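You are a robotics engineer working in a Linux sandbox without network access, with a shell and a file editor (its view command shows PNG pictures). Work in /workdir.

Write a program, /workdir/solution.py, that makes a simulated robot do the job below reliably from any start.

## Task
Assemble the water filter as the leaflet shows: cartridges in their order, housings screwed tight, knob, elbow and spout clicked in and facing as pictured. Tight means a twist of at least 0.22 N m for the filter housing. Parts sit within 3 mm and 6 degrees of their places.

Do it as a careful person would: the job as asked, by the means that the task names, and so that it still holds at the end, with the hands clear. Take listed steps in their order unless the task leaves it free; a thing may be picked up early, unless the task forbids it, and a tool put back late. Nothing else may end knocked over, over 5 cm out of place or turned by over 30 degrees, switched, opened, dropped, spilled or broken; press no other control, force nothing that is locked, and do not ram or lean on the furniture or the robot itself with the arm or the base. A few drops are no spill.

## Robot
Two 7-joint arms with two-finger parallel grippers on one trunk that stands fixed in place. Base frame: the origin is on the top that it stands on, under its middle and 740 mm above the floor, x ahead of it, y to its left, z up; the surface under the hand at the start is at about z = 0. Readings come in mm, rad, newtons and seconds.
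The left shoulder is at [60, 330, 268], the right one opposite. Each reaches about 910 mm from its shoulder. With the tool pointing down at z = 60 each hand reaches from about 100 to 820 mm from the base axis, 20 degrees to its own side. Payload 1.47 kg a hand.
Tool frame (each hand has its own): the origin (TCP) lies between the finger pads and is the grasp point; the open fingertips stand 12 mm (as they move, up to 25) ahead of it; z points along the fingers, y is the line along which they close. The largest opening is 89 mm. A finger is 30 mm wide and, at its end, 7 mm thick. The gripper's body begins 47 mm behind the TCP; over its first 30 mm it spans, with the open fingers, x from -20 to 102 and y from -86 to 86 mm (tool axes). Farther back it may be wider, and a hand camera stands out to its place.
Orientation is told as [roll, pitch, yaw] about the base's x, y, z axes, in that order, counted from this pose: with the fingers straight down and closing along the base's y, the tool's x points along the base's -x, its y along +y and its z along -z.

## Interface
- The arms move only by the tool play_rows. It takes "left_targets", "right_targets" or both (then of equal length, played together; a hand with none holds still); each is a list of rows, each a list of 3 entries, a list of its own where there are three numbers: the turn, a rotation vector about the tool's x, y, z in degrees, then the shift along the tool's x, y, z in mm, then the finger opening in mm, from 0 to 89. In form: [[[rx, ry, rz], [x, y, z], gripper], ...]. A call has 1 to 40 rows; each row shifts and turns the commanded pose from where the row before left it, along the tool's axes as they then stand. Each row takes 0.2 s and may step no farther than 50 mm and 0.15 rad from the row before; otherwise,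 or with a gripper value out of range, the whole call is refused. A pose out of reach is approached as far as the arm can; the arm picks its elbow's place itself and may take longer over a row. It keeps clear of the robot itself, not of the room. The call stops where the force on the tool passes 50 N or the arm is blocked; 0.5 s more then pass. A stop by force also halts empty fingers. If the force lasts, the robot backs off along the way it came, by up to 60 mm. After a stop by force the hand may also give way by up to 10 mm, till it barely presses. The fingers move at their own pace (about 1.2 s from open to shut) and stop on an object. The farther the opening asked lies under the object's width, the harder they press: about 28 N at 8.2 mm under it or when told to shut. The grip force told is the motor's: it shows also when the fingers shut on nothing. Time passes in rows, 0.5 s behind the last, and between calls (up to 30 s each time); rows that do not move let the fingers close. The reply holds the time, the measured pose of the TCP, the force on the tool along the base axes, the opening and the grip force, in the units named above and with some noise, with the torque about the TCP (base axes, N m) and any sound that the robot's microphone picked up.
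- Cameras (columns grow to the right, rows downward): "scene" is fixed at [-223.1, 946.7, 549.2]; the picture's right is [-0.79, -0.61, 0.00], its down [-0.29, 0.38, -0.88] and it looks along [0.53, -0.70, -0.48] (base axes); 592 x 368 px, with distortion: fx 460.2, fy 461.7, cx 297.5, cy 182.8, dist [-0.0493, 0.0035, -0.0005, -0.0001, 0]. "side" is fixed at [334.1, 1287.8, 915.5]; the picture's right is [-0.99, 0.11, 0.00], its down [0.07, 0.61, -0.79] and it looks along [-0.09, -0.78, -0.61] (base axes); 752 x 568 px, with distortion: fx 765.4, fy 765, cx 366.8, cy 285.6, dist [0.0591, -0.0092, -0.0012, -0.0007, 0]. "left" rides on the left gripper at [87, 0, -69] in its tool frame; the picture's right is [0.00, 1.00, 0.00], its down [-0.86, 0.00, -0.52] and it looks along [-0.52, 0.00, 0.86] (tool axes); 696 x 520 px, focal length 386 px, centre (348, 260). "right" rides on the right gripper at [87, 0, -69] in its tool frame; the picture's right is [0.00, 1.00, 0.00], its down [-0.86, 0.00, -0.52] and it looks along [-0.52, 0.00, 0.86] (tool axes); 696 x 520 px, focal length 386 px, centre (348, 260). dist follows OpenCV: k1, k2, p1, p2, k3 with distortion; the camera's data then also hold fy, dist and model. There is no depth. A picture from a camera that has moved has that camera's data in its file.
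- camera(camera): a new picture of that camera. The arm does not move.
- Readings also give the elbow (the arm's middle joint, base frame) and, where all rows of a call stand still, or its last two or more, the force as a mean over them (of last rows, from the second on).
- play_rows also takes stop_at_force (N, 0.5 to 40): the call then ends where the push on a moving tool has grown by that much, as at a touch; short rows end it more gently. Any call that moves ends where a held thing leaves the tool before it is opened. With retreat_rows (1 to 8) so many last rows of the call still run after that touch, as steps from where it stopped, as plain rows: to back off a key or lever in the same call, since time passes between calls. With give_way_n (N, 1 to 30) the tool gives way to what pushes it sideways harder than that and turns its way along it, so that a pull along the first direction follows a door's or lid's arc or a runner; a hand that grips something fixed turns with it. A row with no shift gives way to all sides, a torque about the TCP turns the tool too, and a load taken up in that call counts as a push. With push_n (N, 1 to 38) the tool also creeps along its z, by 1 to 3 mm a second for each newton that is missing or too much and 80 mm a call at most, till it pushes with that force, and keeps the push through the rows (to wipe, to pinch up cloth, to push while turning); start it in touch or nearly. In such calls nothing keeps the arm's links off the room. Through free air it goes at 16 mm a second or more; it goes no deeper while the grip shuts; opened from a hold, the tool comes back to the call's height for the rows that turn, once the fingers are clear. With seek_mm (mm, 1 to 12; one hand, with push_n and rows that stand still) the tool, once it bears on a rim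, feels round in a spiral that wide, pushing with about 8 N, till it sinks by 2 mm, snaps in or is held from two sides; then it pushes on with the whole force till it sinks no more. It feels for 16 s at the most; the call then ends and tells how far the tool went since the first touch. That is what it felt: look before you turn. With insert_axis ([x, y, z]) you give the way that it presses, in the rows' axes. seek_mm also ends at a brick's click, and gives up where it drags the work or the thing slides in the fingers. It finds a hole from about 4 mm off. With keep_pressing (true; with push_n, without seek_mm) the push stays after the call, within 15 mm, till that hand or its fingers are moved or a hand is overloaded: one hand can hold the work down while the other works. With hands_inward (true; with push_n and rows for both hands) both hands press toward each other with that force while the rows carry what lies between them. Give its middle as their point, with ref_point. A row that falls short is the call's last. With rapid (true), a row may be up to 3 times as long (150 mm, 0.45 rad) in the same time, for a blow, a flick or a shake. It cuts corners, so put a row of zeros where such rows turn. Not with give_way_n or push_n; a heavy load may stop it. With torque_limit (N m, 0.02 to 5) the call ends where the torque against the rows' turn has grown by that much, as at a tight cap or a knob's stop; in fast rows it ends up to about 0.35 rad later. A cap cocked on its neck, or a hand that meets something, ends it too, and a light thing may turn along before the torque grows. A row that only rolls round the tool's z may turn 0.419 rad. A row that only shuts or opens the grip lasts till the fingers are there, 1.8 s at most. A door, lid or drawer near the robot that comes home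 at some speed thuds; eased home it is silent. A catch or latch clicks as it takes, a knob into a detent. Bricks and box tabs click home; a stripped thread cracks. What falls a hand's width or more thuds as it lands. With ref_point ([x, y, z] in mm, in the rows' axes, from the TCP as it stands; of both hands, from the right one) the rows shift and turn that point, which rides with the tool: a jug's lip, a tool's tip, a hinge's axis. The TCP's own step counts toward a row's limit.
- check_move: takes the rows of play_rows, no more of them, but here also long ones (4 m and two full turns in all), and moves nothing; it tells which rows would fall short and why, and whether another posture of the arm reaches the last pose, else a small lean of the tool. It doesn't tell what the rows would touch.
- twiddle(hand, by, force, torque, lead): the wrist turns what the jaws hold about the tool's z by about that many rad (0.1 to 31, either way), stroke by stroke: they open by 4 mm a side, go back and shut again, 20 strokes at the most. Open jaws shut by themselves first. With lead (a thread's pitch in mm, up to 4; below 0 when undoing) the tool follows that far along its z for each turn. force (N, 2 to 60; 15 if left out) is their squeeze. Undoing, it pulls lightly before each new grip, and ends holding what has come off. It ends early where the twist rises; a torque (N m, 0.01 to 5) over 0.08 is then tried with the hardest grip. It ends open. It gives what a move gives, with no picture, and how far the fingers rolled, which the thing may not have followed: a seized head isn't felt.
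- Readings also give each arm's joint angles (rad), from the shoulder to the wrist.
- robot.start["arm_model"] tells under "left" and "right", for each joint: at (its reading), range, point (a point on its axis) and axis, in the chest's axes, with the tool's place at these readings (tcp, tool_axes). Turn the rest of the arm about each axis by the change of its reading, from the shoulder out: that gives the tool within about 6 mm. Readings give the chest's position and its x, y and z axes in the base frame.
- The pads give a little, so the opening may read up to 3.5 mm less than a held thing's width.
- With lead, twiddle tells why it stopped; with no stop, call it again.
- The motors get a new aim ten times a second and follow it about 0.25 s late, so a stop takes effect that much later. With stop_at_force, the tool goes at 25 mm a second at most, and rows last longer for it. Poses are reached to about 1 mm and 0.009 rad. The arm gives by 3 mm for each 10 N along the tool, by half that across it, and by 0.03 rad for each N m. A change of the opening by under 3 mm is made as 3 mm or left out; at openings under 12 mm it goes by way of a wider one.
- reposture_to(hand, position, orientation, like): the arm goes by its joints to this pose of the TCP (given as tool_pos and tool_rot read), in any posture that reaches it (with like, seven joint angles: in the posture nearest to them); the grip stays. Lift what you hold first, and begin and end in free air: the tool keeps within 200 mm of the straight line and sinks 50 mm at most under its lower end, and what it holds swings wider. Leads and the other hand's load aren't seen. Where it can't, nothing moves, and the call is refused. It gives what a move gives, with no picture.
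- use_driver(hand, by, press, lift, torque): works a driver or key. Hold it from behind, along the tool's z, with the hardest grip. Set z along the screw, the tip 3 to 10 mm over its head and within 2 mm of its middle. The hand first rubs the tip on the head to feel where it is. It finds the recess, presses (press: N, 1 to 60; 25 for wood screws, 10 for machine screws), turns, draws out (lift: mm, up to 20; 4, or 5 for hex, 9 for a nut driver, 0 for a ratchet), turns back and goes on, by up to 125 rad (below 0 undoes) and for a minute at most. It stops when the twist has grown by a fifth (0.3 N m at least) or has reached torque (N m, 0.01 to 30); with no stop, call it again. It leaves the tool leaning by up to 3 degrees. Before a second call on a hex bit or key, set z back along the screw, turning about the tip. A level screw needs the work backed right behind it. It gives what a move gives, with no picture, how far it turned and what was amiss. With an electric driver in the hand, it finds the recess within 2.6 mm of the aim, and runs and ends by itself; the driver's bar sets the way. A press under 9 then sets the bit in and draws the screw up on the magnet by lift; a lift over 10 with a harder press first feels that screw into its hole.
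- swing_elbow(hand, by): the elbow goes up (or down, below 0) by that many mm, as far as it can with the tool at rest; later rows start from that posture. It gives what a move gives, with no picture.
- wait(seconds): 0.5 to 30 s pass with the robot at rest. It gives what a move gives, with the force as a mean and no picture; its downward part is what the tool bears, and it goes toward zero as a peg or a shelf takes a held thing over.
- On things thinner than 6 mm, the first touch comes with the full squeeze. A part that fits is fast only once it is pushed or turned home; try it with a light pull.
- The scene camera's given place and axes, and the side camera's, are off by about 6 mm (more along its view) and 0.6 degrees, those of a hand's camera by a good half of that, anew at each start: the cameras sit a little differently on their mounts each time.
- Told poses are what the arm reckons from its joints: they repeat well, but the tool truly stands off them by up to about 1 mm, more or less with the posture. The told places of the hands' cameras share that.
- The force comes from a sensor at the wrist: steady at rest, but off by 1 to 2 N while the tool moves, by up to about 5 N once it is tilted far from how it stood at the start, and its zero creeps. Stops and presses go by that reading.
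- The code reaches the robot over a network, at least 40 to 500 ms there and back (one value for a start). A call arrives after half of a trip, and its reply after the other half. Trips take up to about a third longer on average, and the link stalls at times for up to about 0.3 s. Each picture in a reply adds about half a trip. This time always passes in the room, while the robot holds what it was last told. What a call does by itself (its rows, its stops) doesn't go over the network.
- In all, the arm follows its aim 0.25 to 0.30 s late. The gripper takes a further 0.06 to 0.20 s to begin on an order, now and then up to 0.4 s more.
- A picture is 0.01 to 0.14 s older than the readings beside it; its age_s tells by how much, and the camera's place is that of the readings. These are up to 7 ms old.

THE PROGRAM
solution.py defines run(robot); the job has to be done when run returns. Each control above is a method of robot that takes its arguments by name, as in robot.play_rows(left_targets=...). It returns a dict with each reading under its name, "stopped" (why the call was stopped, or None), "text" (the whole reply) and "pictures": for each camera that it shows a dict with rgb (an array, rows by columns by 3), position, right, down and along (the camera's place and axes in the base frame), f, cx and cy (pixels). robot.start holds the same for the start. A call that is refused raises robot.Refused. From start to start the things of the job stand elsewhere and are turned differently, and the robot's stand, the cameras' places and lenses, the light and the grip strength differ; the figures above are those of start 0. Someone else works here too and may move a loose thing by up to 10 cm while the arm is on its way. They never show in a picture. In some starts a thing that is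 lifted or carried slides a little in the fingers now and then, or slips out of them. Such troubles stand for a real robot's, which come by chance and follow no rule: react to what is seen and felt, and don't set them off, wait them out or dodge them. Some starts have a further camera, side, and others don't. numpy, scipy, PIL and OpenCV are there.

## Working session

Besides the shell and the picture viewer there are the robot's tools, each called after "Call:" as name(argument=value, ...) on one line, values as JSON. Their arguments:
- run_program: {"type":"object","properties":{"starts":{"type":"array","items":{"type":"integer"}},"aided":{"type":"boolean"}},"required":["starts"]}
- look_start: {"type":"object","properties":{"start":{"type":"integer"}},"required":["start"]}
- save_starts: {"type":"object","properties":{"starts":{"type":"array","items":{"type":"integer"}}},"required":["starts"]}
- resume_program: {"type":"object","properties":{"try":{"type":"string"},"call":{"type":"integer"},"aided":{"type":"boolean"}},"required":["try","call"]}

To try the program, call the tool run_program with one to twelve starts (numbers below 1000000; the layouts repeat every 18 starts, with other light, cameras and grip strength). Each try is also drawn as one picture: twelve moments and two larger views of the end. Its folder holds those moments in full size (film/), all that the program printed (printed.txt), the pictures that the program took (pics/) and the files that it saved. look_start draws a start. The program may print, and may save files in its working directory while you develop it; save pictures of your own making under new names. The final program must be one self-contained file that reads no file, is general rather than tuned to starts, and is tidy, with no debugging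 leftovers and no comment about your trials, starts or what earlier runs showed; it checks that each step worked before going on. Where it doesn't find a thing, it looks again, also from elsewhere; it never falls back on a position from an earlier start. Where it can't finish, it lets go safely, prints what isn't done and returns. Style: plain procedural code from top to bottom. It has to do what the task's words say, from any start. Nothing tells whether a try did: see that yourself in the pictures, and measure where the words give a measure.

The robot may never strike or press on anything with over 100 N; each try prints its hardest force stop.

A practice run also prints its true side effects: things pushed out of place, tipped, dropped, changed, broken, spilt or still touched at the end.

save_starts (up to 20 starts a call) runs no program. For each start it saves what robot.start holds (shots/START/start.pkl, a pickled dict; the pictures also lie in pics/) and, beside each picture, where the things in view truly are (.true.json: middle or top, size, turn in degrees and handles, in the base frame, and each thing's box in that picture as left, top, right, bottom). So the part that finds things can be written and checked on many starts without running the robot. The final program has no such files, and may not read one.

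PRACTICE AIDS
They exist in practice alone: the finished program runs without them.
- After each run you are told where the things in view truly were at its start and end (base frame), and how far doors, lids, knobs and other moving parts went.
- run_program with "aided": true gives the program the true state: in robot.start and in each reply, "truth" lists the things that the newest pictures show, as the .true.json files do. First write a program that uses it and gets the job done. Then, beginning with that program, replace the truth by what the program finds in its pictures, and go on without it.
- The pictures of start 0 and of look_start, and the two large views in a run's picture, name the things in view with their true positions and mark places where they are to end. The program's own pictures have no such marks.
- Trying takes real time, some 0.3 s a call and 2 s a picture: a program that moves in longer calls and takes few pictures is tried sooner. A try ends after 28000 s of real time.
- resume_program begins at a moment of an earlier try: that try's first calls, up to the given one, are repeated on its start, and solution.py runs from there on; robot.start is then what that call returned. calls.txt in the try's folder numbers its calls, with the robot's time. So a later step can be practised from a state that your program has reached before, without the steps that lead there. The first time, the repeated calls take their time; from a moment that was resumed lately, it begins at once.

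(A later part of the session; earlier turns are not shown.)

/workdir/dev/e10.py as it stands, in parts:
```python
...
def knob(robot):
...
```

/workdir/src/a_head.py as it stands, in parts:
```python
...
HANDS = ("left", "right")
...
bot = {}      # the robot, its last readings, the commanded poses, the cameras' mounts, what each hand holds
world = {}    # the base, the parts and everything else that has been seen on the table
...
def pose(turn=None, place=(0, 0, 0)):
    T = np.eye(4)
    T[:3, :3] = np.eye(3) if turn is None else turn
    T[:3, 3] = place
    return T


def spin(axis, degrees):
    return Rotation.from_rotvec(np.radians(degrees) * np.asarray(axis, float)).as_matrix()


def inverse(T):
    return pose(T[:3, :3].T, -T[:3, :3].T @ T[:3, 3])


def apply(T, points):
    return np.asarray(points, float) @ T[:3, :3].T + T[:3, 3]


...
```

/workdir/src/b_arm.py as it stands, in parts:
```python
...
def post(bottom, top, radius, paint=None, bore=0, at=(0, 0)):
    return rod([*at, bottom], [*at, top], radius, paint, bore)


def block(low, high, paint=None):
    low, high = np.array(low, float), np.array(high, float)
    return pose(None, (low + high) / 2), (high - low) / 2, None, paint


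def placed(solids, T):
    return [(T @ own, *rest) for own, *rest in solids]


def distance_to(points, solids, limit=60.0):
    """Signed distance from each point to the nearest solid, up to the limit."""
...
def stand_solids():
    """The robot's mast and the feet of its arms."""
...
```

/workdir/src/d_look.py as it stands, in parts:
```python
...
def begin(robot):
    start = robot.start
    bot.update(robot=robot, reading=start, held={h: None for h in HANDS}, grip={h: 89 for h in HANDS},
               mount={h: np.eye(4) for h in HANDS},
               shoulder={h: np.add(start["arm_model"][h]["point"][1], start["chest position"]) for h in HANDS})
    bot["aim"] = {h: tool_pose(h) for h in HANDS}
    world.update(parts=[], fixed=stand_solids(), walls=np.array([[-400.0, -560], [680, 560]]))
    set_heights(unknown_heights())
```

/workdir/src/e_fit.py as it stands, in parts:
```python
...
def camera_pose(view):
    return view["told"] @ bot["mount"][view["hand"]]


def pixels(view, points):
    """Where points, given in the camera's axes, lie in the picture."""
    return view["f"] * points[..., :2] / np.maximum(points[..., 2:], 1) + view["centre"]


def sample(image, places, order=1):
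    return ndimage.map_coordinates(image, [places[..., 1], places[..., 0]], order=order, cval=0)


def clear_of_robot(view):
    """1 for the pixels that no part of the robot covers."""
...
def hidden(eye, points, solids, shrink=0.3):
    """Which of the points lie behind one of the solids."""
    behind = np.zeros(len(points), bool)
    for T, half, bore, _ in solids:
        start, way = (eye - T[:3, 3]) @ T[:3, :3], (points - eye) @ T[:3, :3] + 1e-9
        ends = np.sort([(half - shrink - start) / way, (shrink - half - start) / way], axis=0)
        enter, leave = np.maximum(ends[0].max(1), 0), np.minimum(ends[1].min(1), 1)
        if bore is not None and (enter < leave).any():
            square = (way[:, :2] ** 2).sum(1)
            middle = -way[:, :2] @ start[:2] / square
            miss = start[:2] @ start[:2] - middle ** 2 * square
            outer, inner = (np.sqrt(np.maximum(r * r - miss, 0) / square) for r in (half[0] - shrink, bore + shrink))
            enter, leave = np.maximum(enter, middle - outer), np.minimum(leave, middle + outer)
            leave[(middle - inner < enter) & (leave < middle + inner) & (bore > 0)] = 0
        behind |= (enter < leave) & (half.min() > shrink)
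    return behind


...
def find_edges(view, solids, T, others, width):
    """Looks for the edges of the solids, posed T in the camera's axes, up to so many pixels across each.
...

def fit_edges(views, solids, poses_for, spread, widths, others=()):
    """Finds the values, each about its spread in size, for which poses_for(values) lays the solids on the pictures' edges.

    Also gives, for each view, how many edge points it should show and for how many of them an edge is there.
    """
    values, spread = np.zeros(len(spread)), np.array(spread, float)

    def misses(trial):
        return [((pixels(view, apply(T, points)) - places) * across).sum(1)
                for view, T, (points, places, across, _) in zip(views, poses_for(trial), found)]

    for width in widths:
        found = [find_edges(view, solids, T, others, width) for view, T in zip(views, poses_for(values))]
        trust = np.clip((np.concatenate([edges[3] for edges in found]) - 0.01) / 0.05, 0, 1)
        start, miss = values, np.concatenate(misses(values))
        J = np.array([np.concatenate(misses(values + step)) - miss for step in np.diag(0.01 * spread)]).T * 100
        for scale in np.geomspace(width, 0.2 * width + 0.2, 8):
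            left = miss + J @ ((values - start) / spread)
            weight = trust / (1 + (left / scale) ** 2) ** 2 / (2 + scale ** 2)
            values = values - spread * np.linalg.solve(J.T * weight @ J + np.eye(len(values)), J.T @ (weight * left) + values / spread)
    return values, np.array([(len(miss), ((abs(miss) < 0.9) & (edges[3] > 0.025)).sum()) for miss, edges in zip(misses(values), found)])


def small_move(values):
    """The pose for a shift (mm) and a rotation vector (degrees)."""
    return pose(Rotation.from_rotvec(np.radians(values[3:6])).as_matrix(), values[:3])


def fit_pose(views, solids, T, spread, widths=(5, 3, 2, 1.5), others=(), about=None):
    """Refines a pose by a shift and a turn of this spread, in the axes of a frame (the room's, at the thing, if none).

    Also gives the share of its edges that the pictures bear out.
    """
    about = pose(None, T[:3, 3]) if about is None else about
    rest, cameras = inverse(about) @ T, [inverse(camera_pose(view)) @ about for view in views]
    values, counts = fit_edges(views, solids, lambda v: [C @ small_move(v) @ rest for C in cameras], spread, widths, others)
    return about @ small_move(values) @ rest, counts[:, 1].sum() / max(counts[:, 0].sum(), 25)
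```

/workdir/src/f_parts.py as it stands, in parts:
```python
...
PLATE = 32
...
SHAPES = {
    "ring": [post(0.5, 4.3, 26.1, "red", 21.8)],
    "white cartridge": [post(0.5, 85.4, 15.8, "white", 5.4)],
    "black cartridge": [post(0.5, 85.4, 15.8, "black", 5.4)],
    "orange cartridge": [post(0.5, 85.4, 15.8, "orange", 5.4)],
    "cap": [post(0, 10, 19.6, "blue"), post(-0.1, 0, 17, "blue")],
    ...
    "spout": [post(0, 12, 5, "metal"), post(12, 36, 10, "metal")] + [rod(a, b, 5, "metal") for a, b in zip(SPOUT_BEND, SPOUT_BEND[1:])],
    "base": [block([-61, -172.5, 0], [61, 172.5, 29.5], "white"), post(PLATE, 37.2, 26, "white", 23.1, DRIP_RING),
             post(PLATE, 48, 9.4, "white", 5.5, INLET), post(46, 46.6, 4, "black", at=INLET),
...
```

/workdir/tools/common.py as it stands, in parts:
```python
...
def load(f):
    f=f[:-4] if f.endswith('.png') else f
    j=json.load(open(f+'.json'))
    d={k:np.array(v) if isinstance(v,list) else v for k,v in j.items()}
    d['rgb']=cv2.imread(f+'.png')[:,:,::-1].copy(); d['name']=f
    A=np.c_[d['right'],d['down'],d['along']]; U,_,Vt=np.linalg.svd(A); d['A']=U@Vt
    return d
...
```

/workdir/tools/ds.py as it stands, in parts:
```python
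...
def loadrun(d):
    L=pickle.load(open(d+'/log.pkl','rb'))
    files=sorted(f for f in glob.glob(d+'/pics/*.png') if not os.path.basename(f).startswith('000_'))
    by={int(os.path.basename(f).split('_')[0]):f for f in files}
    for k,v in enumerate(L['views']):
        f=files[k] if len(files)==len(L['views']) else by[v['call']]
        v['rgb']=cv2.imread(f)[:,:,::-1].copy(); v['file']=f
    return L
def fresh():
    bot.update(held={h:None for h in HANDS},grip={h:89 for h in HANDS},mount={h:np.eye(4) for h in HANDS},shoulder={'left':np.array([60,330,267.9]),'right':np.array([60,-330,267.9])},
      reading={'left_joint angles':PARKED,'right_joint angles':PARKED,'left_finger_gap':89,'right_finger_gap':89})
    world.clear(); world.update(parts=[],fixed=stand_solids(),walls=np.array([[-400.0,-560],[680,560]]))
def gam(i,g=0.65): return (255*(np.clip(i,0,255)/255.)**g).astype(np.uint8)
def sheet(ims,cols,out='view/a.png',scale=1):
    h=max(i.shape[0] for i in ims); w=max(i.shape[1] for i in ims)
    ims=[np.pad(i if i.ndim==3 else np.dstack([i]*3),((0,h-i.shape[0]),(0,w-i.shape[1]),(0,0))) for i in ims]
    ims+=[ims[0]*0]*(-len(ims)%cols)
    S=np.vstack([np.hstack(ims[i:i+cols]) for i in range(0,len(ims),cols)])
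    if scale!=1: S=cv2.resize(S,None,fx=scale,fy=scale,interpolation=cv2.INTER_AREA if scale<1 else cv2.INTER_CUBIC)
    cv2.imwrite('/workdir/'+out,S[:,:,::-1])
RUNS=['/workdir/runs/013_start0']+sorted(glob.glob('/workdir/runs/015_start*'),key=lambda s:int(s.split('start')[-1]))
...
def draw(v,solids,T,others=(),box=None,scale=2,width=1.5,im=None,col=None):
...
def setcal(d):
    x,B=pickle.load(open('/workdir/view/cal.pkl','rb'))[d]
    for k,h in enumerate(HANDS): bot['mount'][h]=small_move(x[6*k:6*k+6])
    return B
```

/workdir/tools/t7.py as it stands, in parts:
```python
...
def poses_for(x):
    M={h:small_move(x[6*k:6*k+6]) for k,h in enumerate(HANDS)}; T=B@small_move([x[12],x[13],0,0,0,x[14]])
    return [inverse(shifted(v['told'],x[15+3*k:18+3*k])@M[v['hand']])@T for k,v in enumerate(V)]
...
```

```bash
cd /workdir && cat > tools/col2.py <<'E'
exec(open('/workdir/tools/ds.py').read())
GT=pickle.load(open('view/gt.pkl','rb'))
def feat(c):
    c=np.log(np.asarray(c,np.float32)+4); return np.stack([c[...,0]-c[...,1],c[...,2]-c[...,1],c.mean(-1)],-1)
rng=np.random.default_rng(0); S={}
for d in RUNS:
    L=loadrun(d); fresh(); setcal(d); V=[v for v in L['views'] if v['tag'] in('survey','cal')]
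    allsol=[s for k,T,_ in GT[d] for s in placed(SHAPES[k],T)]
    tab={}
    for h in HANDS:
        F=np.vstack([feat(v['rgb'][::4,::4]).reshape(-1,3) for v in V if v['hand']==h]); m=(F[:,0]>0.1)&(F[:,1]<-0.08)
        tab[h]=np.median(F[m],0)
    for v in V:
        F=feat(cv2.GaussianBlur(v['rgb'],(0,0),.8))-tab[v['hand']]+[.33,-.31,-1]; C=camera_pose(v); eye=C[:3,3]
        f=F[::6,::6].reshape(-1,3); m=(f[:,0]>.15)&(f[:,1]<-.12)
        # table samples: ground points away from all parts
        B=GT[d][0][1]; P=np.c_[rng.uniform(-220,220,600)+B[0,3],rng.uniform(-380,380,600)+B[1,3],np.zeros(600)]
        ok=~hidden(eye,P,allsol+stand_solids(),-12); u=pixels(v,apply(inverse(C),P)); ok&=sample(clear_of_robot(v),u,0)>0
        S.setdefault('table',[]).append(F[u[ok,1].round().astype(int),u[ok,0].round().astype(int)])
        for k,T,s in GT[d]:
            if s<.4: continue
            for sol in placed(SHAPES[k],T):
                To,half,bore,paint=sol
                P=apply(To,rng.uniform(-1,1,(150,3))*half); P=P[distance_to(P,[sol])<-1.2]
                if not len(P): continue
                u=pixels(v,apply(inverse(C),P)); ok=sample(clear_of_robot(v),u,0)>0
                if not ok.any(): continue
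                ok&=~hidden(eye,P,[o for o in allsol+stand_solids() if o[3]!=paint],-1)
                S.setdefault(paint+' '+k,[]).append(F[u[ok,1].round().astype(int),u[ok,0].round().astype(int)])
S={k:np.vstack(x) for k,x in S.items()}; pickle.dump(S,open('view/col.pkl','wb'))
for k,x in S.items():
    if len(x): print('%-26s'%k,len(x),*[np.percentile(x[:,i],[2,15,50,85,98]) for i in range(3)])
ims=[]
for a,b in((0,1),(0,2)):
    im=np.zeros((700,800,3),np.uint8)
    for k,x in S.items():
        if not len(x): continue
        x=x[rng.integers(len(x),size=4000)]
        c={'table':(150,100,50),'red':(255,0,0),'white':(255,255,255),'black':(120,0,160),'orange':(255,170,0),'blue':(40,80,255),'clear':(0,220,255),'metal':(255,120,200),'green':(0,255,0)}[k.split()[0]]
        im[np.clip((350-x[:,b]*(250 if b==1 else 160)-(130 if b==2 else 0)).astype(int),0,699),np.clip((330+x[:,a]*250).astype(int),0,799)]=c
    ims.append(im)
sheet(ims,2)
E
python tools/col2.py
```

```text
table                      34575 [0.22 0.28 0.33 0.36 0.38] [-0.43 -0.38 -0.31 -0.22 -0.14] [-1.38 -1.14 -0.93 -0.73 -0.55]
clear housing              25239 [-0.17 -0.15 -0.13 -0.04  0.05] [-0.03  0.03  0.09  0.11  0.13] [-0.99 -0.8  -0.65 -0.51 -0.17]
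white housing              24304 [0.   0.01 0.02 0.04 0.1 ] [-0.12 -0.07 -0.03 -0.01  0.  ] [-0.84 -0.45 -0.1   0.07  0.23]
metal spout                24026 [-0.02  0.    0.1   0.38  0.44] [-0.62 -0.5  -0.12 -0.02  0.02] [-1.45 -1.22 -0.69 -0.34  0.2 ]
white base                 66902 [-0.02 -0.01  0.01  0.02  0.04] [-0.07 -0.04 -0.01  0.01  0.03] [-0.97 -0.57 -0.16  0.08  0.4 ]
blue cap                   27018 [-0.72 -0.66 -0.55 -0.3  -0.14] [0.29 0.45 0.54 0.58 0.61] [-1.7  -1.04 -0.86 -0.63 -0.27]
green elbow                19978 [-0.95 -0.86 -0.73 -0.55 -0.41] [-0.66 -0.59 -0.53 -0.42 -0.32] [-1.68 -1.3  -1.03 -0.78 -0.5 ]
white elbow                1973 [-0.04  0.    0.02  0.05  0.1 ] [-0.12 -0.07 -0.04 -0.02 -0.01] [-1.06 -0.66 -0.29 -0.03  0.12]
white white cartridge      5982 [0.   0.02 0.04 0.07 0.1 ] [-0.16 -0.11 -0.06 -0.04 -0.02] [-1.31 -0.77 -0.49 -0.09  0.13]
red ring                   1480 [0.88 0.97 1.06 1.15 1.3 ] [-0.25 -0.19 -0.14 -0.11 -0.08] [-1.81 -1.39 -1.17 -1.01 -0.9 ]
black black cartridge      6848 [-0.04 -0.    0.03  0.08  0.16] [-0.16 -0.07 -0.    0.04  0.08] [-2.78 -2.24 -1.94 -1.44 -1.16]
orange orange cartridge    5566 [0.51 0.54 0.59 0.64 0.71] [-0.86 -0.77 -0.64 -0.54 -0.49] [-1.96 -1.52 -1.26 -0.75 -0.51]
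```

View /workdir/view/a.png

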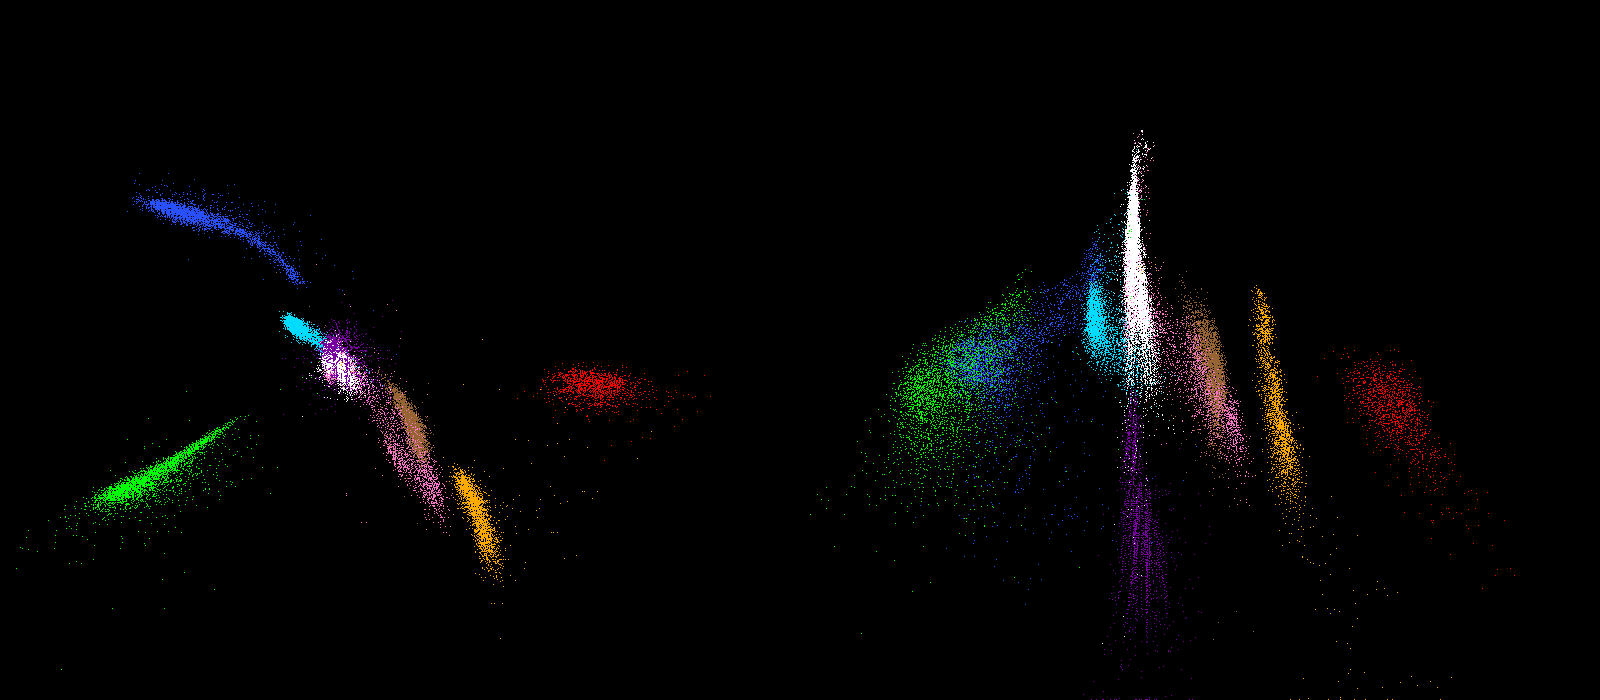

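```bash
cd /workdir && python - <<'E'
s=open('src/e_fit.py').read()
s=s.replace('''    for T, half, bore, _ in solids:
        lines = []
        if bore is None:''','''    for T, half, bore, paint in solids:
        lines = []
        if paint is None:
            continue
        if bore is None:''')
old=s[s.index("def fit_edges"):s.index("def small_move")]
new='''def fit_edges(views, solids, poses_for, spread, widths, others=()):
    """Finds the values, each about its spread in size, for which poses_for(values) lays the solids on the pictures' edges.

    The search narrows through the widths (mm). Also gives the share of the solids' edges that the pictures bear out.
    """
    values, spread = np.zeros(len(spread)), np.array(spread, float)

    def misses(trial):
        return np.concatenate([((pixels(view, apply(T, points)) - places) * across).sum(1)
                               for view, T, (points, places, across, _) in zip(views, poses_for(trial), found)])

    for width in widths:
        poses = poses_for(values)
        spans = [np.clip(np.round(2 * width * view["f"] / np.linalg.norm(apply(T, solids[0][0][:3, 3]))) / 2, 1.5, 18)
                 for view, T in zip(views, poses)]
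        found = [find_edges(view, solids, T, others, span) for view, T, span in zip(views, poses, spans)]
        contrast = np.concatenate([edges[3] for edges in found])
        span = np.repeat(spans, [len(edges[3]) for edges in found])
        start, miss = values, misses(values)
        J = np.array([misses(values + step) - miss for step in np.diag(0.01 * spread)]).T * 100
        for scale in np.geomspace(span, 0.2 * span + 0.2, 8):
            left = miss + J @ ((values - start) / spread)
            weight = np.clip((contrast - 0.01) / 0.05, 0, 1) / (1 + (left / scale) ** 2) ** 2 / (2 + scale ** 2)
            values = values - spread * np.linalg.solve(J.T * weight @ J + np.eye(len(values)), J.T @ (weight * left) + values / spread)
    return values, ((abs(misses(values)) < 0.9) & (contrast > 0.025)).sum() / max(len(contrast), 25)


'''
s=s.replace(old,new)
old=s[s.index("def fit_pose"):]
new='''def fit_pose(views, solids, T, spread, widths=(5, 3, 1.5, 0.8, 0.5), others=(), about=None):
    """Refines a pose by a shift and a turn of this spread, in the axes of a frame (the room's, at the thing, if none).

    Also gives the share of its edges that the pictures bear out.
    """
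    about = pose(None, T[:3, 3]) if about is None else about
    rest, cameras = inverse(about) @ T, [inverse(camera_pose(view)) @ about for view in views]
    values, support = fit_edges(views, solids, lambda v: [C @ small_move(v) @ rest for C in cameras], spread, widths, others)
    return about @ small_move(values) @ rest, support


'''
s=s.replace(old,new)
open('src/e_fit.py','w').write(s)
s=open('src/f_parts.py').read()
s=s.replace('''"base": [block([-61, -172.5, 0], [61, 172.5, 29.5], "white"), post''','''"base": [block([-61, -172.5, 0], [61, 172.5, 29.5], "white"), block([-58, -169.5, 0], [58, 169.5, PLATE]),
             post''')
s=s.rstrip()+'''
KIT = {"ring": 3, "white cartridge": 1, "black cartridge": 1, "orange cartridge": 1, "cap": 3, "housing": 3,
       "knob": 1, "cup": 1, "elbow": 1, "spout": 1}
FACING = ("elbow", "spout", "base")
UPRIGHT, INVERTED, ROLLED = np.eye(3), spin(X, 180), spin(Y, 90)


def rests(kind):
    """The ways in which a part can stand or lie."""
    if kind in FACING:
        return [UPRIGHT] + [spin(X, 90), spin(X, -90)] * (kind != "base")
    return [UPRIGHT] + [INVERTED] * (kind != "ring" and "cartridge" not in kind) + [ROLLED] * (kind != "ring")


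def bounds(solids):
    """The lowest and the highest corner of the box round these solids."""
    extents = [abs(T[:3, :3]) @ half if bore is None else half[0] * np.hypot(T[:3, 0], T[:3, 1]) + half[2] * abs(T[:3, 2])
               for T, half, bore, _ in solids]
    centres = np.array([solid[0][:3, 3] for solid in solids])
    return (centres - extents).min(0), (centres + extents).max(0)


def middle(kind):
    return sum(bounds(SHAPES[kind])) / 2


def centre_of(part):
    return apply(part["pose"], middle(part["kind"]))


def solids_of(part):
    return [] if part["pose"] is None else placed(SHAPES[part["kind"]], part["pose"])


def other_solids(part, within=250):
    """The solids of the other parts near this one."""
    return [solid for other in world["parts"] if other is not part for solid in solids_of(other)
            if part["pose"] is None or other["kind"] == "base" or np.linalg.norm((other["pose"] - part["pose"])[:2, 3]) < within]


def lattice(low, high, step):
    axes = [(a + b) / 2 + step * (np.arange(n) - (n - 1) / 2) for a, b, n in zip(low, high, np.ceil((high - low) / step).astype(int))]
    return np.stack(np.meshgrid(*axes, indexing="ij"), -1)


def inner_points(solid):
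    """Some points spread through a solid."""
    T, half, bore, _ = solid
    shares = np.random.default_rng(0).uniform(-0.8, 0.8, (int(np.clip(np.sort(half)[1:].prod() / 6, 6, 40)), 3))
    if bore is not None:
        radius = (half[0] + bore) / 2 + shares[:, 0] * (half[0] - bore) * 0.4
        shares[:, :2] = radius[:, None] / half[0] * np.c_[np.cos(4 * shares[:, 1]), np.sin(4 * shares[:, 1])]
    return apply(T, shares * half)


'''
open('src/f_parts.py','w').write(s)
E
cat > src/g_find.py <<'E'
# ---------------------------------------------------------------- finding things by their paint

# Each paint under white light: the ends of a line in (log red/green, log blue/green), how far from that line
# it may lie, and the range of its log brightness (0 is white plastic in full light).
PAINTS = {
    "table": ((0.19, -0.1), (0.37, -0.42), 0.06, -3, -0.3),
    "red": ((0.7, -0.12), (1.5, -0.16), 0.14, -3, 1),
    "orange": ((0.52, -0.48), (0.72, -0.9), 0.08, -3, 1),
    "green": ((-0.3, -0.26), (-1.1, -0.72), 0.14, -3, 1),
    "blue": ((-0.2, 0.33), (-0.8, 0.65), 0.15, -3, 1),
    "clear": ((-0.17, 0.13), (-0.08, 0.06), 0.05, -1.6, 1),
    "white": ((0, 0), (0.05, -0.09), 0.06, -1.15, 2),
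    "black": ((0, 0.03), (0.08, -0.08), 0.1, -5, -1.1),
    "metal": ((0, 0), (0.1, -0.13), 0.07, -1.6, 2)}
TABLE_TINT = np.array([0.33, -0.31, -1.0], np.float32)


def tints(view):
    red, green, blue = cv2.split(np.log(cv2.GaussianBlur(view["rgb"].astype(np.float32), (0, 0), 0.8) + 4))
    return np.dstack([red - green, blue - green, (red + green + blue) / 3])


def balance(views):
    """Takes each camera's colour cast from the wood of the table."""
    for hand in {view["hand"] for view in views}:
        seen = np.vstack([tints(view)[::4, ::4].reshape(-1, 3) for view in views if view["hand"] == hand])
        bot["cast"][hand] = np.median(seen[(seen[:, 0] > 0.1) & (seen[:, 0] - seen[:, 1] > 0.25)], 0) - TABLE_TINT
    for view in views:
        for paint in PAINTS:
            view.pop(paint, None)


def paint_map(view, paint):
    """How well each pixel fits this paint, from 0 to 255."""
    if paint not in view:
        a, b, tolerance, darkest, brightest = PAINTS[paint]
        tint = tints(view) - bot["cast"][view["hand"]]
        off, line = tint[..., :2] - np.float32(a), np.float32(b) - np.float32(a)
        off -= np.clip(off @ line / (line @ line), 0, 1)[..., None] * line
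        chroma = np.clip(1.5 - np.hypot(off[..., 0], off[..., 1]) / tolerance, 0, 1)
        light = np.clip(0.5 + 4 * np.minimum(tint[..., 2] - darkest, brightest - tint[..., 2]), 0, 1)
        view[paint] = (255 * chroma * light).astype(np.uint8)
    return view[paint]


def paint_share(views, solids, T, others=()):
    """How well the pictures show the paints of the solids in this pose, from 0 to 1."""
    solids, shares = placed(solids, T), []
    for paint in {solid[3] for solid in solids} - {None}:
        points = np.vstack([inner_points(solid) for solid in solids if solid[3] == paint])
        covers = [solid for solid in solids if solid[3] not in (paint, None)] + list(others)
        for view in views:
            local = apply(inverse(camera_pose(view)), points)
            shown = (sample(clear_of_robot(view), pixels(view, local), 0) > 0) & (local[:, 2] > 20)
            shown &= ~hidden(camera_pose(view)[:3, 3], points, covers)
            shares += list(sample(paint_map(view, paint), pixels(view, local[shown]), 0) / 255)
    return sum(shares) / max(len(shares), 6)


def level_image(view, image, height, corner, shape, cell):
    """The picture laid onto a grid of cells at this height."""
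    eye = camera_pose(view)
    if height > eye[2, 3] - 30:
        return np.zeros(shape, image.dtype)
    to_camera = eye[:3, :3].T @ np.c_[cell * Y, cell * X, [corner[0] + cell / 2, corner[1] + cell / 2, height] - eye[:3, 3]]
    lens = np.array([[view["f"], 0, view["centre"][0]], [0, view["f"], view["centre"][1]], [0, 0, 1]])
    return cv2.warpPerspective(image, lens @ to_camera, tuple(shape[::-1]), flags=cv2.INTER_LINEAR | cv2.WARP_INVERSE_MAP)


def template(kind, rest):
    """Points on top of a resting part, and others just round it that must not show its paint: (pose, points, paints, weights)."""
    low, high = bounds(placed(SHAPES[kind], pose(rest)))
    T = pose(rest, -np.r_[(low + high)[:2] / 2, low[2]])
    solids = [solid for solid in placed(SHAPES[kind], T) if solid[3]]
    step = 5.0 if kind == "base" else 1.5
    grid = lattice(bounds(solids)[0] - [6 * step, 6 * step, 0], bounds(solids)[1] + [6 * step, 6 * step, 0], step)
    owner = np.zeros(grid.shape[:3], int)
    for number, solid in enumerate(solids, 1):
        owner[distance_to(grid.reshape(-1, 3), [solid]).reshape(owner.shape) < 0.2] = number
    top = owner.shape[2] - 1 - (owner[..., ::-1] > 0).argmax(2)
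    away, (i, j) = ndimage.distance_transform_edt(~owner.any(2), return_indices=True)
    points = np.dstack([grid[..., 0, :2], grid[i, j, top[i, j], 2]]).reshape(-1, 3)
    paints = np.array([solid[3] for solid in solids])[owner[i, j, top[i, j]] - 1].ravel()
    inside, beside = away.ravel() == 0, (away.ravel() > 2) & (away.ravel() < 5)
    chosen, weights = [], []
    for paint in sorted(set(paints)):
        for zone, sign in ((inside, 1), (beside, -1)):
            pool = np.random.default_rng(0).permutation(np.flatnonzero(zone & (paints == paint)))[:36]
            chosen += list(pool)
            weights += [sign * np.sqrt((paints[inside] == paint).mean()) / max(len(pool), 1)] * len(pool)
    return T, points[chosen], paints[chosen], np.array(weights) / np.maximum(weights, 0).sum()


def proposals(views, kind, low, high, floors, count):
    """The poses within a rectangle in which the part's template fits the pictures best, as (score, pose)."""
    cell, border = (5.0, 44) if kind == "base" else (2.5, 40)
    size = np.ceil((np.array(high) - low) / cell).astype(int)
    grid = (np.array(low) - border * cell, tuple(size + 2 * border), cell)
    counts, shares, found = {}, {}, []

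    def share(paint, height):
        if height not in counts:
            counts[height] = sum(level_image(view, clear_of_robot(view), height, *grid).astype(np.float32) for view in views)
        if (paint, height) not in shares:
            total = sum(level_image(view, paint_map(view, paint) * clear_of_robot(view), height, *grid).astype(np.float32) for view in views)
            shares[paint, height] = total / 255 / np.maximum(counts[height], 1)
        return shares[paint, height]

    for number, rest in enumerate(rests(kind)):
        if (kind, number) not in world["templates"]:
            world["templates"][kind, number] = template(kind, rest)
        T, points, paints, weights = world["templates"][kind, number]
        yaws = range(0, 360, {"base": 4, "spout": 8}.get(kind, 12)) if kind in FACING or rest is ROLLED else [0]
        for floor in floors:
            best, best_yaw = np.full(size, -1.0, np.float32), np.zeros(size)
            for yaw in yaws:
                score = np.zeros(size, np.float32)
                steps = np.round(points @ spin(Z, yaw).T / cell).astype(int) + border
                for (i, j, _), z, paint, weight in zip(steps, points[:, 2], paints, weights):
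                    score += np.float32(weight) * share(paint, 4 * round((z + floor) / 4))[i:i + size[0], j:j + size[1]]
                best_yaw[score > best] = yaw
                np.maximum(best, score, out=best)
            for i, j in np.argwhere((best == ndimage.maximum_filter(best, 9)) & (best > 0.15)):
                place = [*(low + (np.array([i, j]) + 0.5) * cell), floor]
                found.append((best[i, j], pose(spin(Z, best_yaw[i, j]), place) @ T))
    return sorted(found, key=lambda proposal: -proposal[0])[:count]


def views_of(views, point, count=6):
    """The views that show this point, the nearest first."""
    local = [apply(inverse(camera_pose(view)), [point]) for view in views]
    shown = [(np.linalg.norm(p), k) for k, p in enumerate(local)
             if p[0, 2] > 20 and sample(clear_of_robot(views[k]), pixels(views[k], p), 0)[0]]
    return [views[k] for _, k in sorted(shown)[:count]]


def confirm(views, kind, T, spread, others=()):
    """Fits the part to the pictures from this pose on. Gives the pose and how sure it is, from 0 to 1."""
    T, support = fit_pose(views, SHAPES[kind], T, spread, others=others, about=pose(None, apply(T, middle(kind))))
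    return T, support * min(1, paint_share(views, SHAPES[kind], T, others) / (0.4 if kind in ("spout", "cup") else 0.75))


E
sed -i 's/mount={h: np.eye(4) for h in HANDS},$/mount={h: np.eye(4) for h in HANDS}, cast={},/; s/world.update(parts=\[\], fixed/world.update(parts=[], templates={}, fixed/' src/d_look.py
sed -i "s/mount={h:np.eye(4) for h in HANDS},shoulder/cast={},mount={h:np.eye(4) for h in HANDS},shoulder/; s/world.update(parts=\[\],/world.update(parts=[],templates=TPL,/; s/^def fresh/TPL={}\ndef fresh/" tools/ds.py
cat > tools/t10.py <<'E'
exec(open('/workdir/tools/ds.py').read())
GT=pickle.load(open('view/gt.pkl','rb'))
kinds=sys.argv[1].split(',') if len(sys.argv)>1 else KIT
for d in RUNS[::int(sys.argv[2]) if len(sys.argv)>2 else 1]:
    L=loadrun(d); fresh(); B=setcal(d); V=[v for v in L['views'] if v['tag'] in('survey','cal')]; balance(V)
    print(d[-7:])
    for kind in kinds:
        t0=time.time(); P=proposals(V,kind,B[:2,3]-[330,520],B[:2,3]+[330,520],{'ring':[11],'spout':[10]}.get(kind,[0]),KIT[kind]+5); t1=time.time(); out=[]
        for sc,T in P:
            W=views_of(V,apply(T,middle(kind)))
            T2,q=confirm(W,kind,T,[3,3,.5,1,1,5],placed(SHAPES['base'],B)) if W else (T,0)
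            g=[(np.linalg.norm(apply(T2,middle(kind))-apply(G,middle(kind))),np.degrees(np.arccos(min(1,T2[:3,2]@G[:3,2])))) for k,G,s in GT[d] if k==kind]
            e,a=min(g) if g else (99,0)
            out.append((q,'%.2f/%.2f%s'%(sc,q,'*' if e<3 and a<10 else '~' if e<15 else '')))
        print('  %-8s %.1f+%.1fs'%(kind[:8],t1-t0,time.time()-t1),*[o[1] for o in sorted(out,reverse=True)])
E
python tools/t10.py "ring,white cartridge,black cartridge,orange cartridge,cap,housing,knob,cup,elbow,spout" 4
```

```text
_start0
  ring     0.3+0.4s 0.75/0.96* 0.82/0.95* 0.76/0.95* 0.25/0.23 0.21/0.11 0.21/0.03 0.21/0.02 0.22/0.02
  white ca 0.5+0.2s 0.67/0.94* 0.68/0.30 0.63/0.28 0.63/0.18 0.62/0.00 0.60/0.00
  black ca 0.5+0.2s 0.67/0.98* 0.38/0.24 0.40/0.17 0.37/0.13 0.44/0.11 0.44/0.10
  orange c 0.5+0.1s 0.77/0.92* 0.66/0.35 0.70/0.18 0.30/0.18 0.26/0.01 0.26/0.01
  cap      0.5+0.4s 0.97/0.94* 0.96/0.93* 0.95/0.83* 0.97/0.63~ 0.96/0.61~ 0.95/0.58~ 0.55/0.32 0.53/0.18~
  housing  0.7+0.1s 0.53/0.20 0.59/0.12 0.63/0.11 0.57/0.09 0.58/0.08 0.57/0.07 0.44/0.07 0.60/0.06
  knob     0.2+0.2s 0.69/0.34 0.55/0.30 0.51/0.28 0.43/0.23 0.50/0.16 0.41/0.04
  cup      0.6+0.3s 0.78/0.92~ 0.63/0.41 0.63/0.33 0.70/0.31 0.66/0.29 0.63/0.24
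  elbow    0.9+0.4s 0.78/0.79* 0.64/0.44 0.67/0.43~ 0.57/0.38~ 0.36/0.36~ 0.24/0.01
  spout    1.4+0.2s 0.54/0.11 0.54/0.09 0.63/0.06 0.54/0.03 0.53/0.03 0.52/0.00
_start5
  ring     0.3+0.4s 0.72/0.91* 0.76/0.90* 0.68/0.88* 0.26/0.26 0.21/0.10 0.22/0.09 0.21/0.02 0.20/0.02
  white ca 0.5+0.3s 0.79/0.88* 0.58/0.32 0.60/0.29 0.60/0.29 0.62/0.22 0.61/0.00
  black ca 0.5+0.2s 0.66/1.00* 0.39/0.13 0.40/0.12 0.32/0.11 0.53/0.11 0.29/0.02
  orange c 0.5+0.2s 0.65/0.89* 0.71/0.30 0.40/0.10 0.18/0.04
  cap      0.5+0.4s 0.97/0.87* 0.94/0.86* 0.94/0.85* 0.97/0.59~ 0.94/0.57~ 0.94/0.57~ 0.46/0.23~ 0.49/0.19
  housing  0.6+0.3s 0.56/0.55* 0.47/0.21 0.50/0.13 0.47/0.13 0.43/0.13 0.45/0.10 0.43/0.09 0.42/0.03
  knob     0.2+0.3s 0.44/0.34 0.56/0.33 0.50/0.28 0.75/0.27 0.51/0.24 0.47/0.14
  cup      0.5+0.2s 0.82/0.89~ 0.65/0.85* 0.66/0.41 0.76/0.29 0.69/0.22 0.64/0.22
  elbow    0.8+0.3s 0.75/0.75* 0.66/0.43~ 0.66/0.40 0.35/0.25 0.40/0.20 0.37/0.14
  spout    0.8+0.3s 0.63/0.52~ 0.55/0.39 0.58/0.24 0.60/0.10 0.57/0.08 0.60/0.03
start10
  ring     0.3+0.4s 0.74/0.92* 0.71/0.91* 0.67/0.89* 0.27/0.33 0.23/0.28 0.25/0.26 0.26/0.25 0.21/0.03
  white ca 0.5+0.2s 0.79/0.86* 0.72/0.58 0.64/0.38 0.66/0.33 0.65/0.32 0.67/0.25
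  black ca 0.5+0.2s 0.67/0.93* 0.61/0.39 0.27/0.17 0.45/0.14 0.37/0.13 0.27/0.03
  orange c 0.5+0.2s 0.67/0.94* 0.71/0.28 0.29/0.22 0.36/0.11 0.18/0.03 0.18/0.02
  cap      0.5+0.4s 0.96/0.94* 0.96/0.83* 0.96/0.61~ 0.96/0.55~ 0.55/0.19 0.50/0.19 0.39/0.11 0.40/0.05
  housing  0.5+0.4s 0.37/0.62* 0.35/0.42* 0.51/0.37 0.35/0.26 0.41/0.20 0.36/0.16 0.43/0.15 0.37/0.13
  knob     0.2+0.3s 0.59/0.41 0.59/0.40 0.51/0.38 0.61/0.38 0.63/0.30 0.41/0.04
  cup      0.5+0.2s 0.83/0.72~ 0.76/0.60 0.69/0.29 0.68/0.28 0.65/0.26 0.69/0.18
  elbow    0.8+0.3s 0.66/0.44~ 0.63/0.38~ 0.45/0.37~ 0.53/0.35 0.46/0.31 0.48/0.22
  spout    0.8+0.3s 0.55/0.47* 0.61/0.42 0.71/0.38 0.55/0.25 0.57/0.12 0.67/0.08
```

```bash
cd /workdir && cat > /tmp/s.py <<'E'
exec(open('/workdir/tools/ds.py').read())
ims=[]
COL={'table':(110,70,30),'red':(255,0,0),'white':(255,255,255),'black':(120,0,160),'orange':(255,170,0),'blue':(40,80,255),'clear':(0,220,255),'green':(0,255,0)}
for d in (RUNS[0],RUNS[8],RUNS[4]):
    L=loadrun(d); fresh(); B=setcal(d); V=[v for v in L['views'] if v['tag'] in('survey','cal')]; balance(V); print(bot['cast'])
    v=min(V[:5],key=lambda v:abs(v['told'][1,3]-B[1,3]+150))
    ims+=[gam(v['rgb']),np.clip(sum(paint_map(v,p)[...,None]/255*np.array(c) for p,c in COL.items()),0,255).astype(np.uint8)]
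sheet(ims,2)
E
python /tmp/s.py
```

```text
{'right': array([-0.04,  0.08,  5.22], dtype=float32), 'left': array([-0.05,  0.04,  5.09], dtype=float32)}
{'right': array([-0.02, -0.01,  5.07], dtype=float32), 'left': array([-0.07, -0.  ,  5.11], dtype=float32)}
{'right': array([-0.03, -0.04,  4.99], dtype=float32), 'left': array([-0.02, -0.04,  5.06], dtype=float32)}
```

View /workdir/view/a.png

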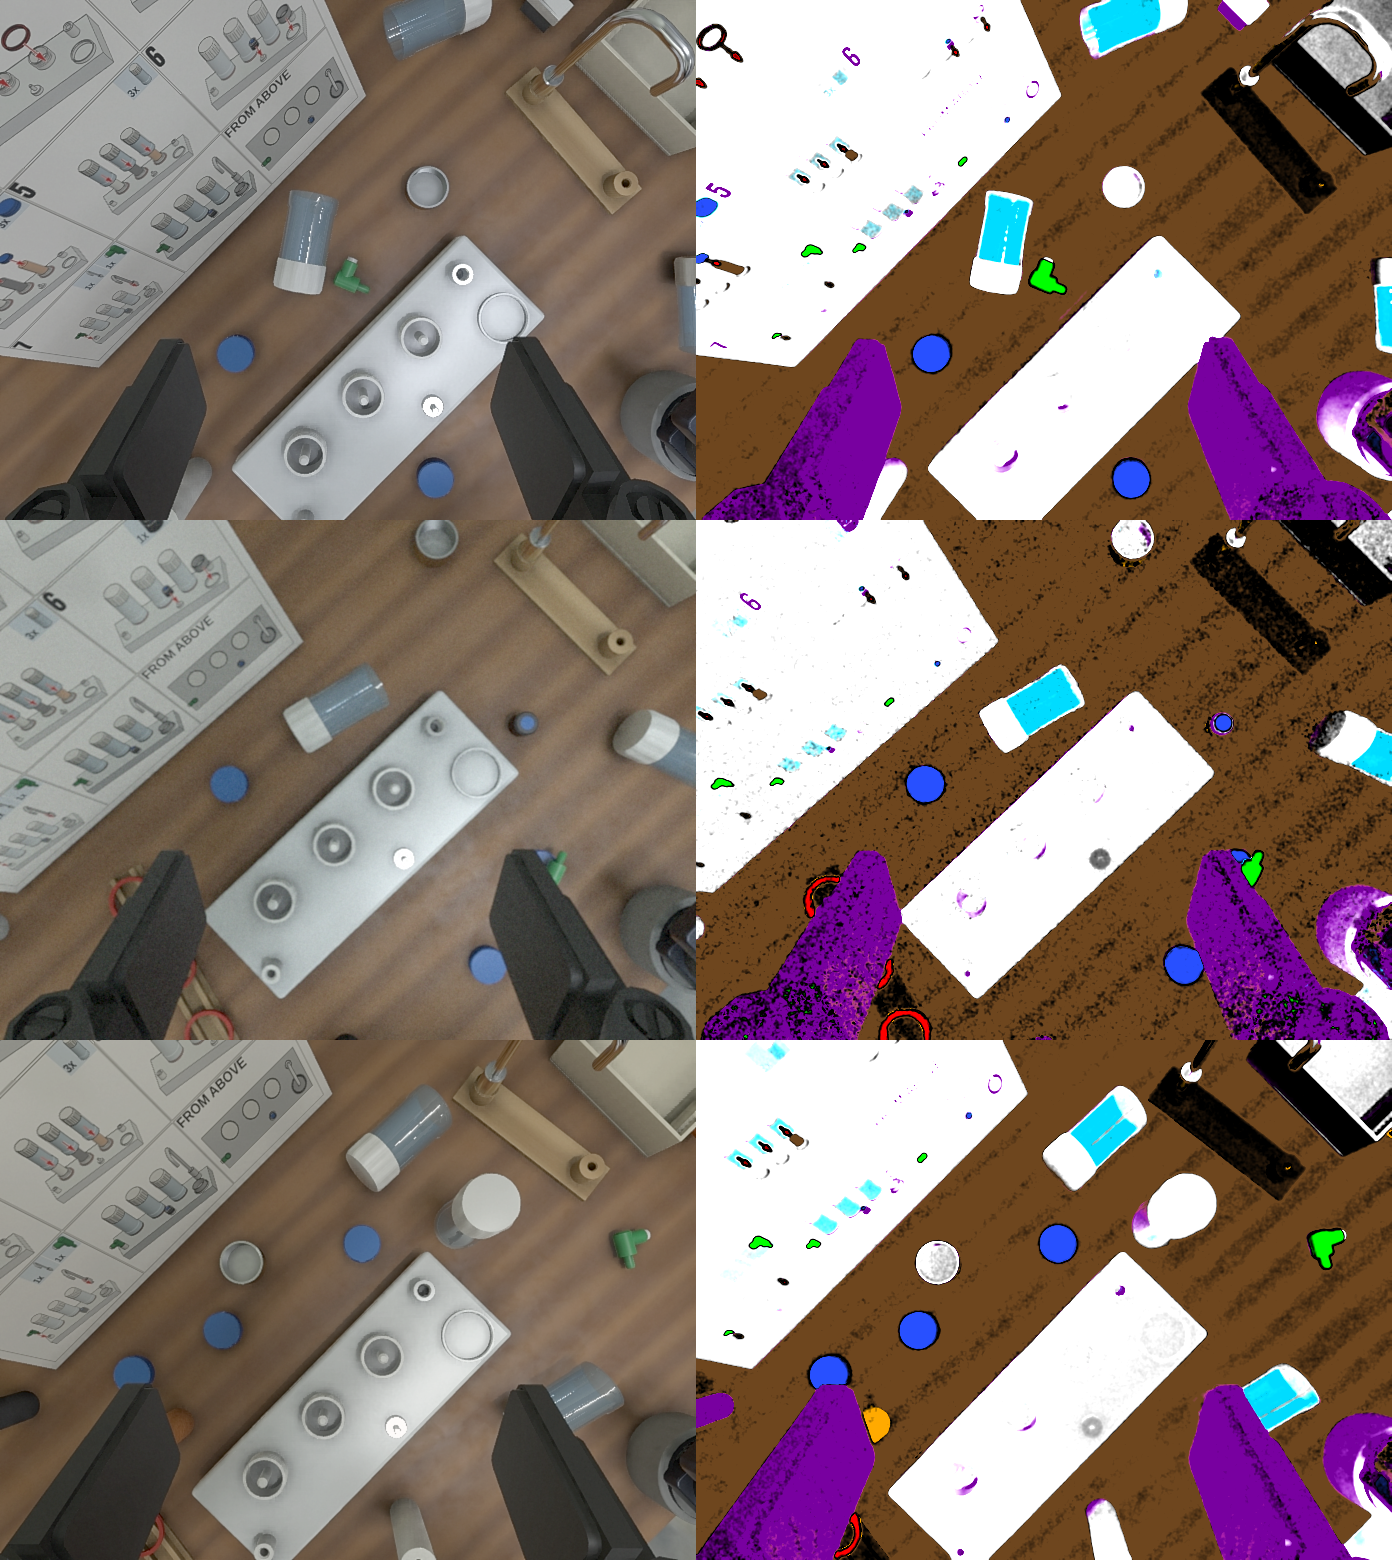

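```bash
cd /workdir && cat > /tmp/s.py <<'E'
exec(open('/workdir/tools/ds.py').read())
ims=[]; K={}
SHAPES['dot']=[post(19.5,20.5,8,'blue')]
for d in RUNS:
    L=loadrun(d); fresh(); B=setcal(d); V=[v for v in L['views'] if v['tag'] in('survey','cal')]; balance(V)
    TPL['dot',0]=(pose(None,[0,0,0]),)+tuple(x+([0,0,19.5] if k==0 else 0) if k==0 else x for k,x in enumerate(template('dot',UPRIGHT)[1:])) if 0 else None
    del TPL['dot',0]
    P=proposals(V,'knob',B[:2,3]-[250,450],B[:2,3]+[250,450],[0],30)
    P=[(paint_share(views_of(V,T[:3,3]),[post(19,21,5,'blue')],T)-paint_share(views_of(V,T[:3,3]),[post(9,11,19,'blue',14)],T),s,T) for s,T in P if T[2,2]>.9]
    _,s,T=max(P,key=lambda p:p[0]); K[d]=T
    v=views_of(L['views'],T[:3,3])[0]
    T,sup=fit_pose([v],SHAPES['knob'],T,[3,3,.3,.3,.3,1]); D=np.linalg.norm(v['told'][:3,3]-T[:3,3]); print(d[-7:],T[:3,3],s,sup,D)
    ims.append(draw(v,SHAPES['knob'],T,box=400,scale=round(D/45)))
pickle.dump(K,open('view/knob.pkl','wb'))
sheet(ims,4)
E
python /tmp/s.py
```

```text
_start0 [392.59 469.48   0.01] 0.68856716 0.6690647482014388 227.1518391115456
_start2 [434.39 255.43   0.05] 0.69040716 0.5526315789473685 173.70662872890694
_start3 [438.12  64.82  -0.  ] 0.6426052 0.7272727272727273 269.1571802623334
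_start4 [ 420.66 -400.67    0.03] 0.6063921 0.5909090909090909 206.64186127374163
_start5 [156.7  363.83  -0.03] 0.7522305 0.5538461538461539 333.3143980279225
_start7 [423.83 182.11   0.1 ] 0.64683557 0.7761194029850746 195.83055787506385
_start8 [152.78 -93.95   0.02] 0.5854012 0.8415841584158416 383.4139054415743
_start9 [378.43 -90.93   0.01] 0.6493053 0.8936170212765957 414.95854067997436
start10 [275.17 -48.57   0.01] 0.63143194 0.96 235.41307465223537
start14 [ 107.61 -113.1     0.05] 0.6369114 0.7784810126582279 249.80174236869877
start15 [406.54 483.82   0.06] 0.6776764 0.6223175965665236 168.78123304614454
```

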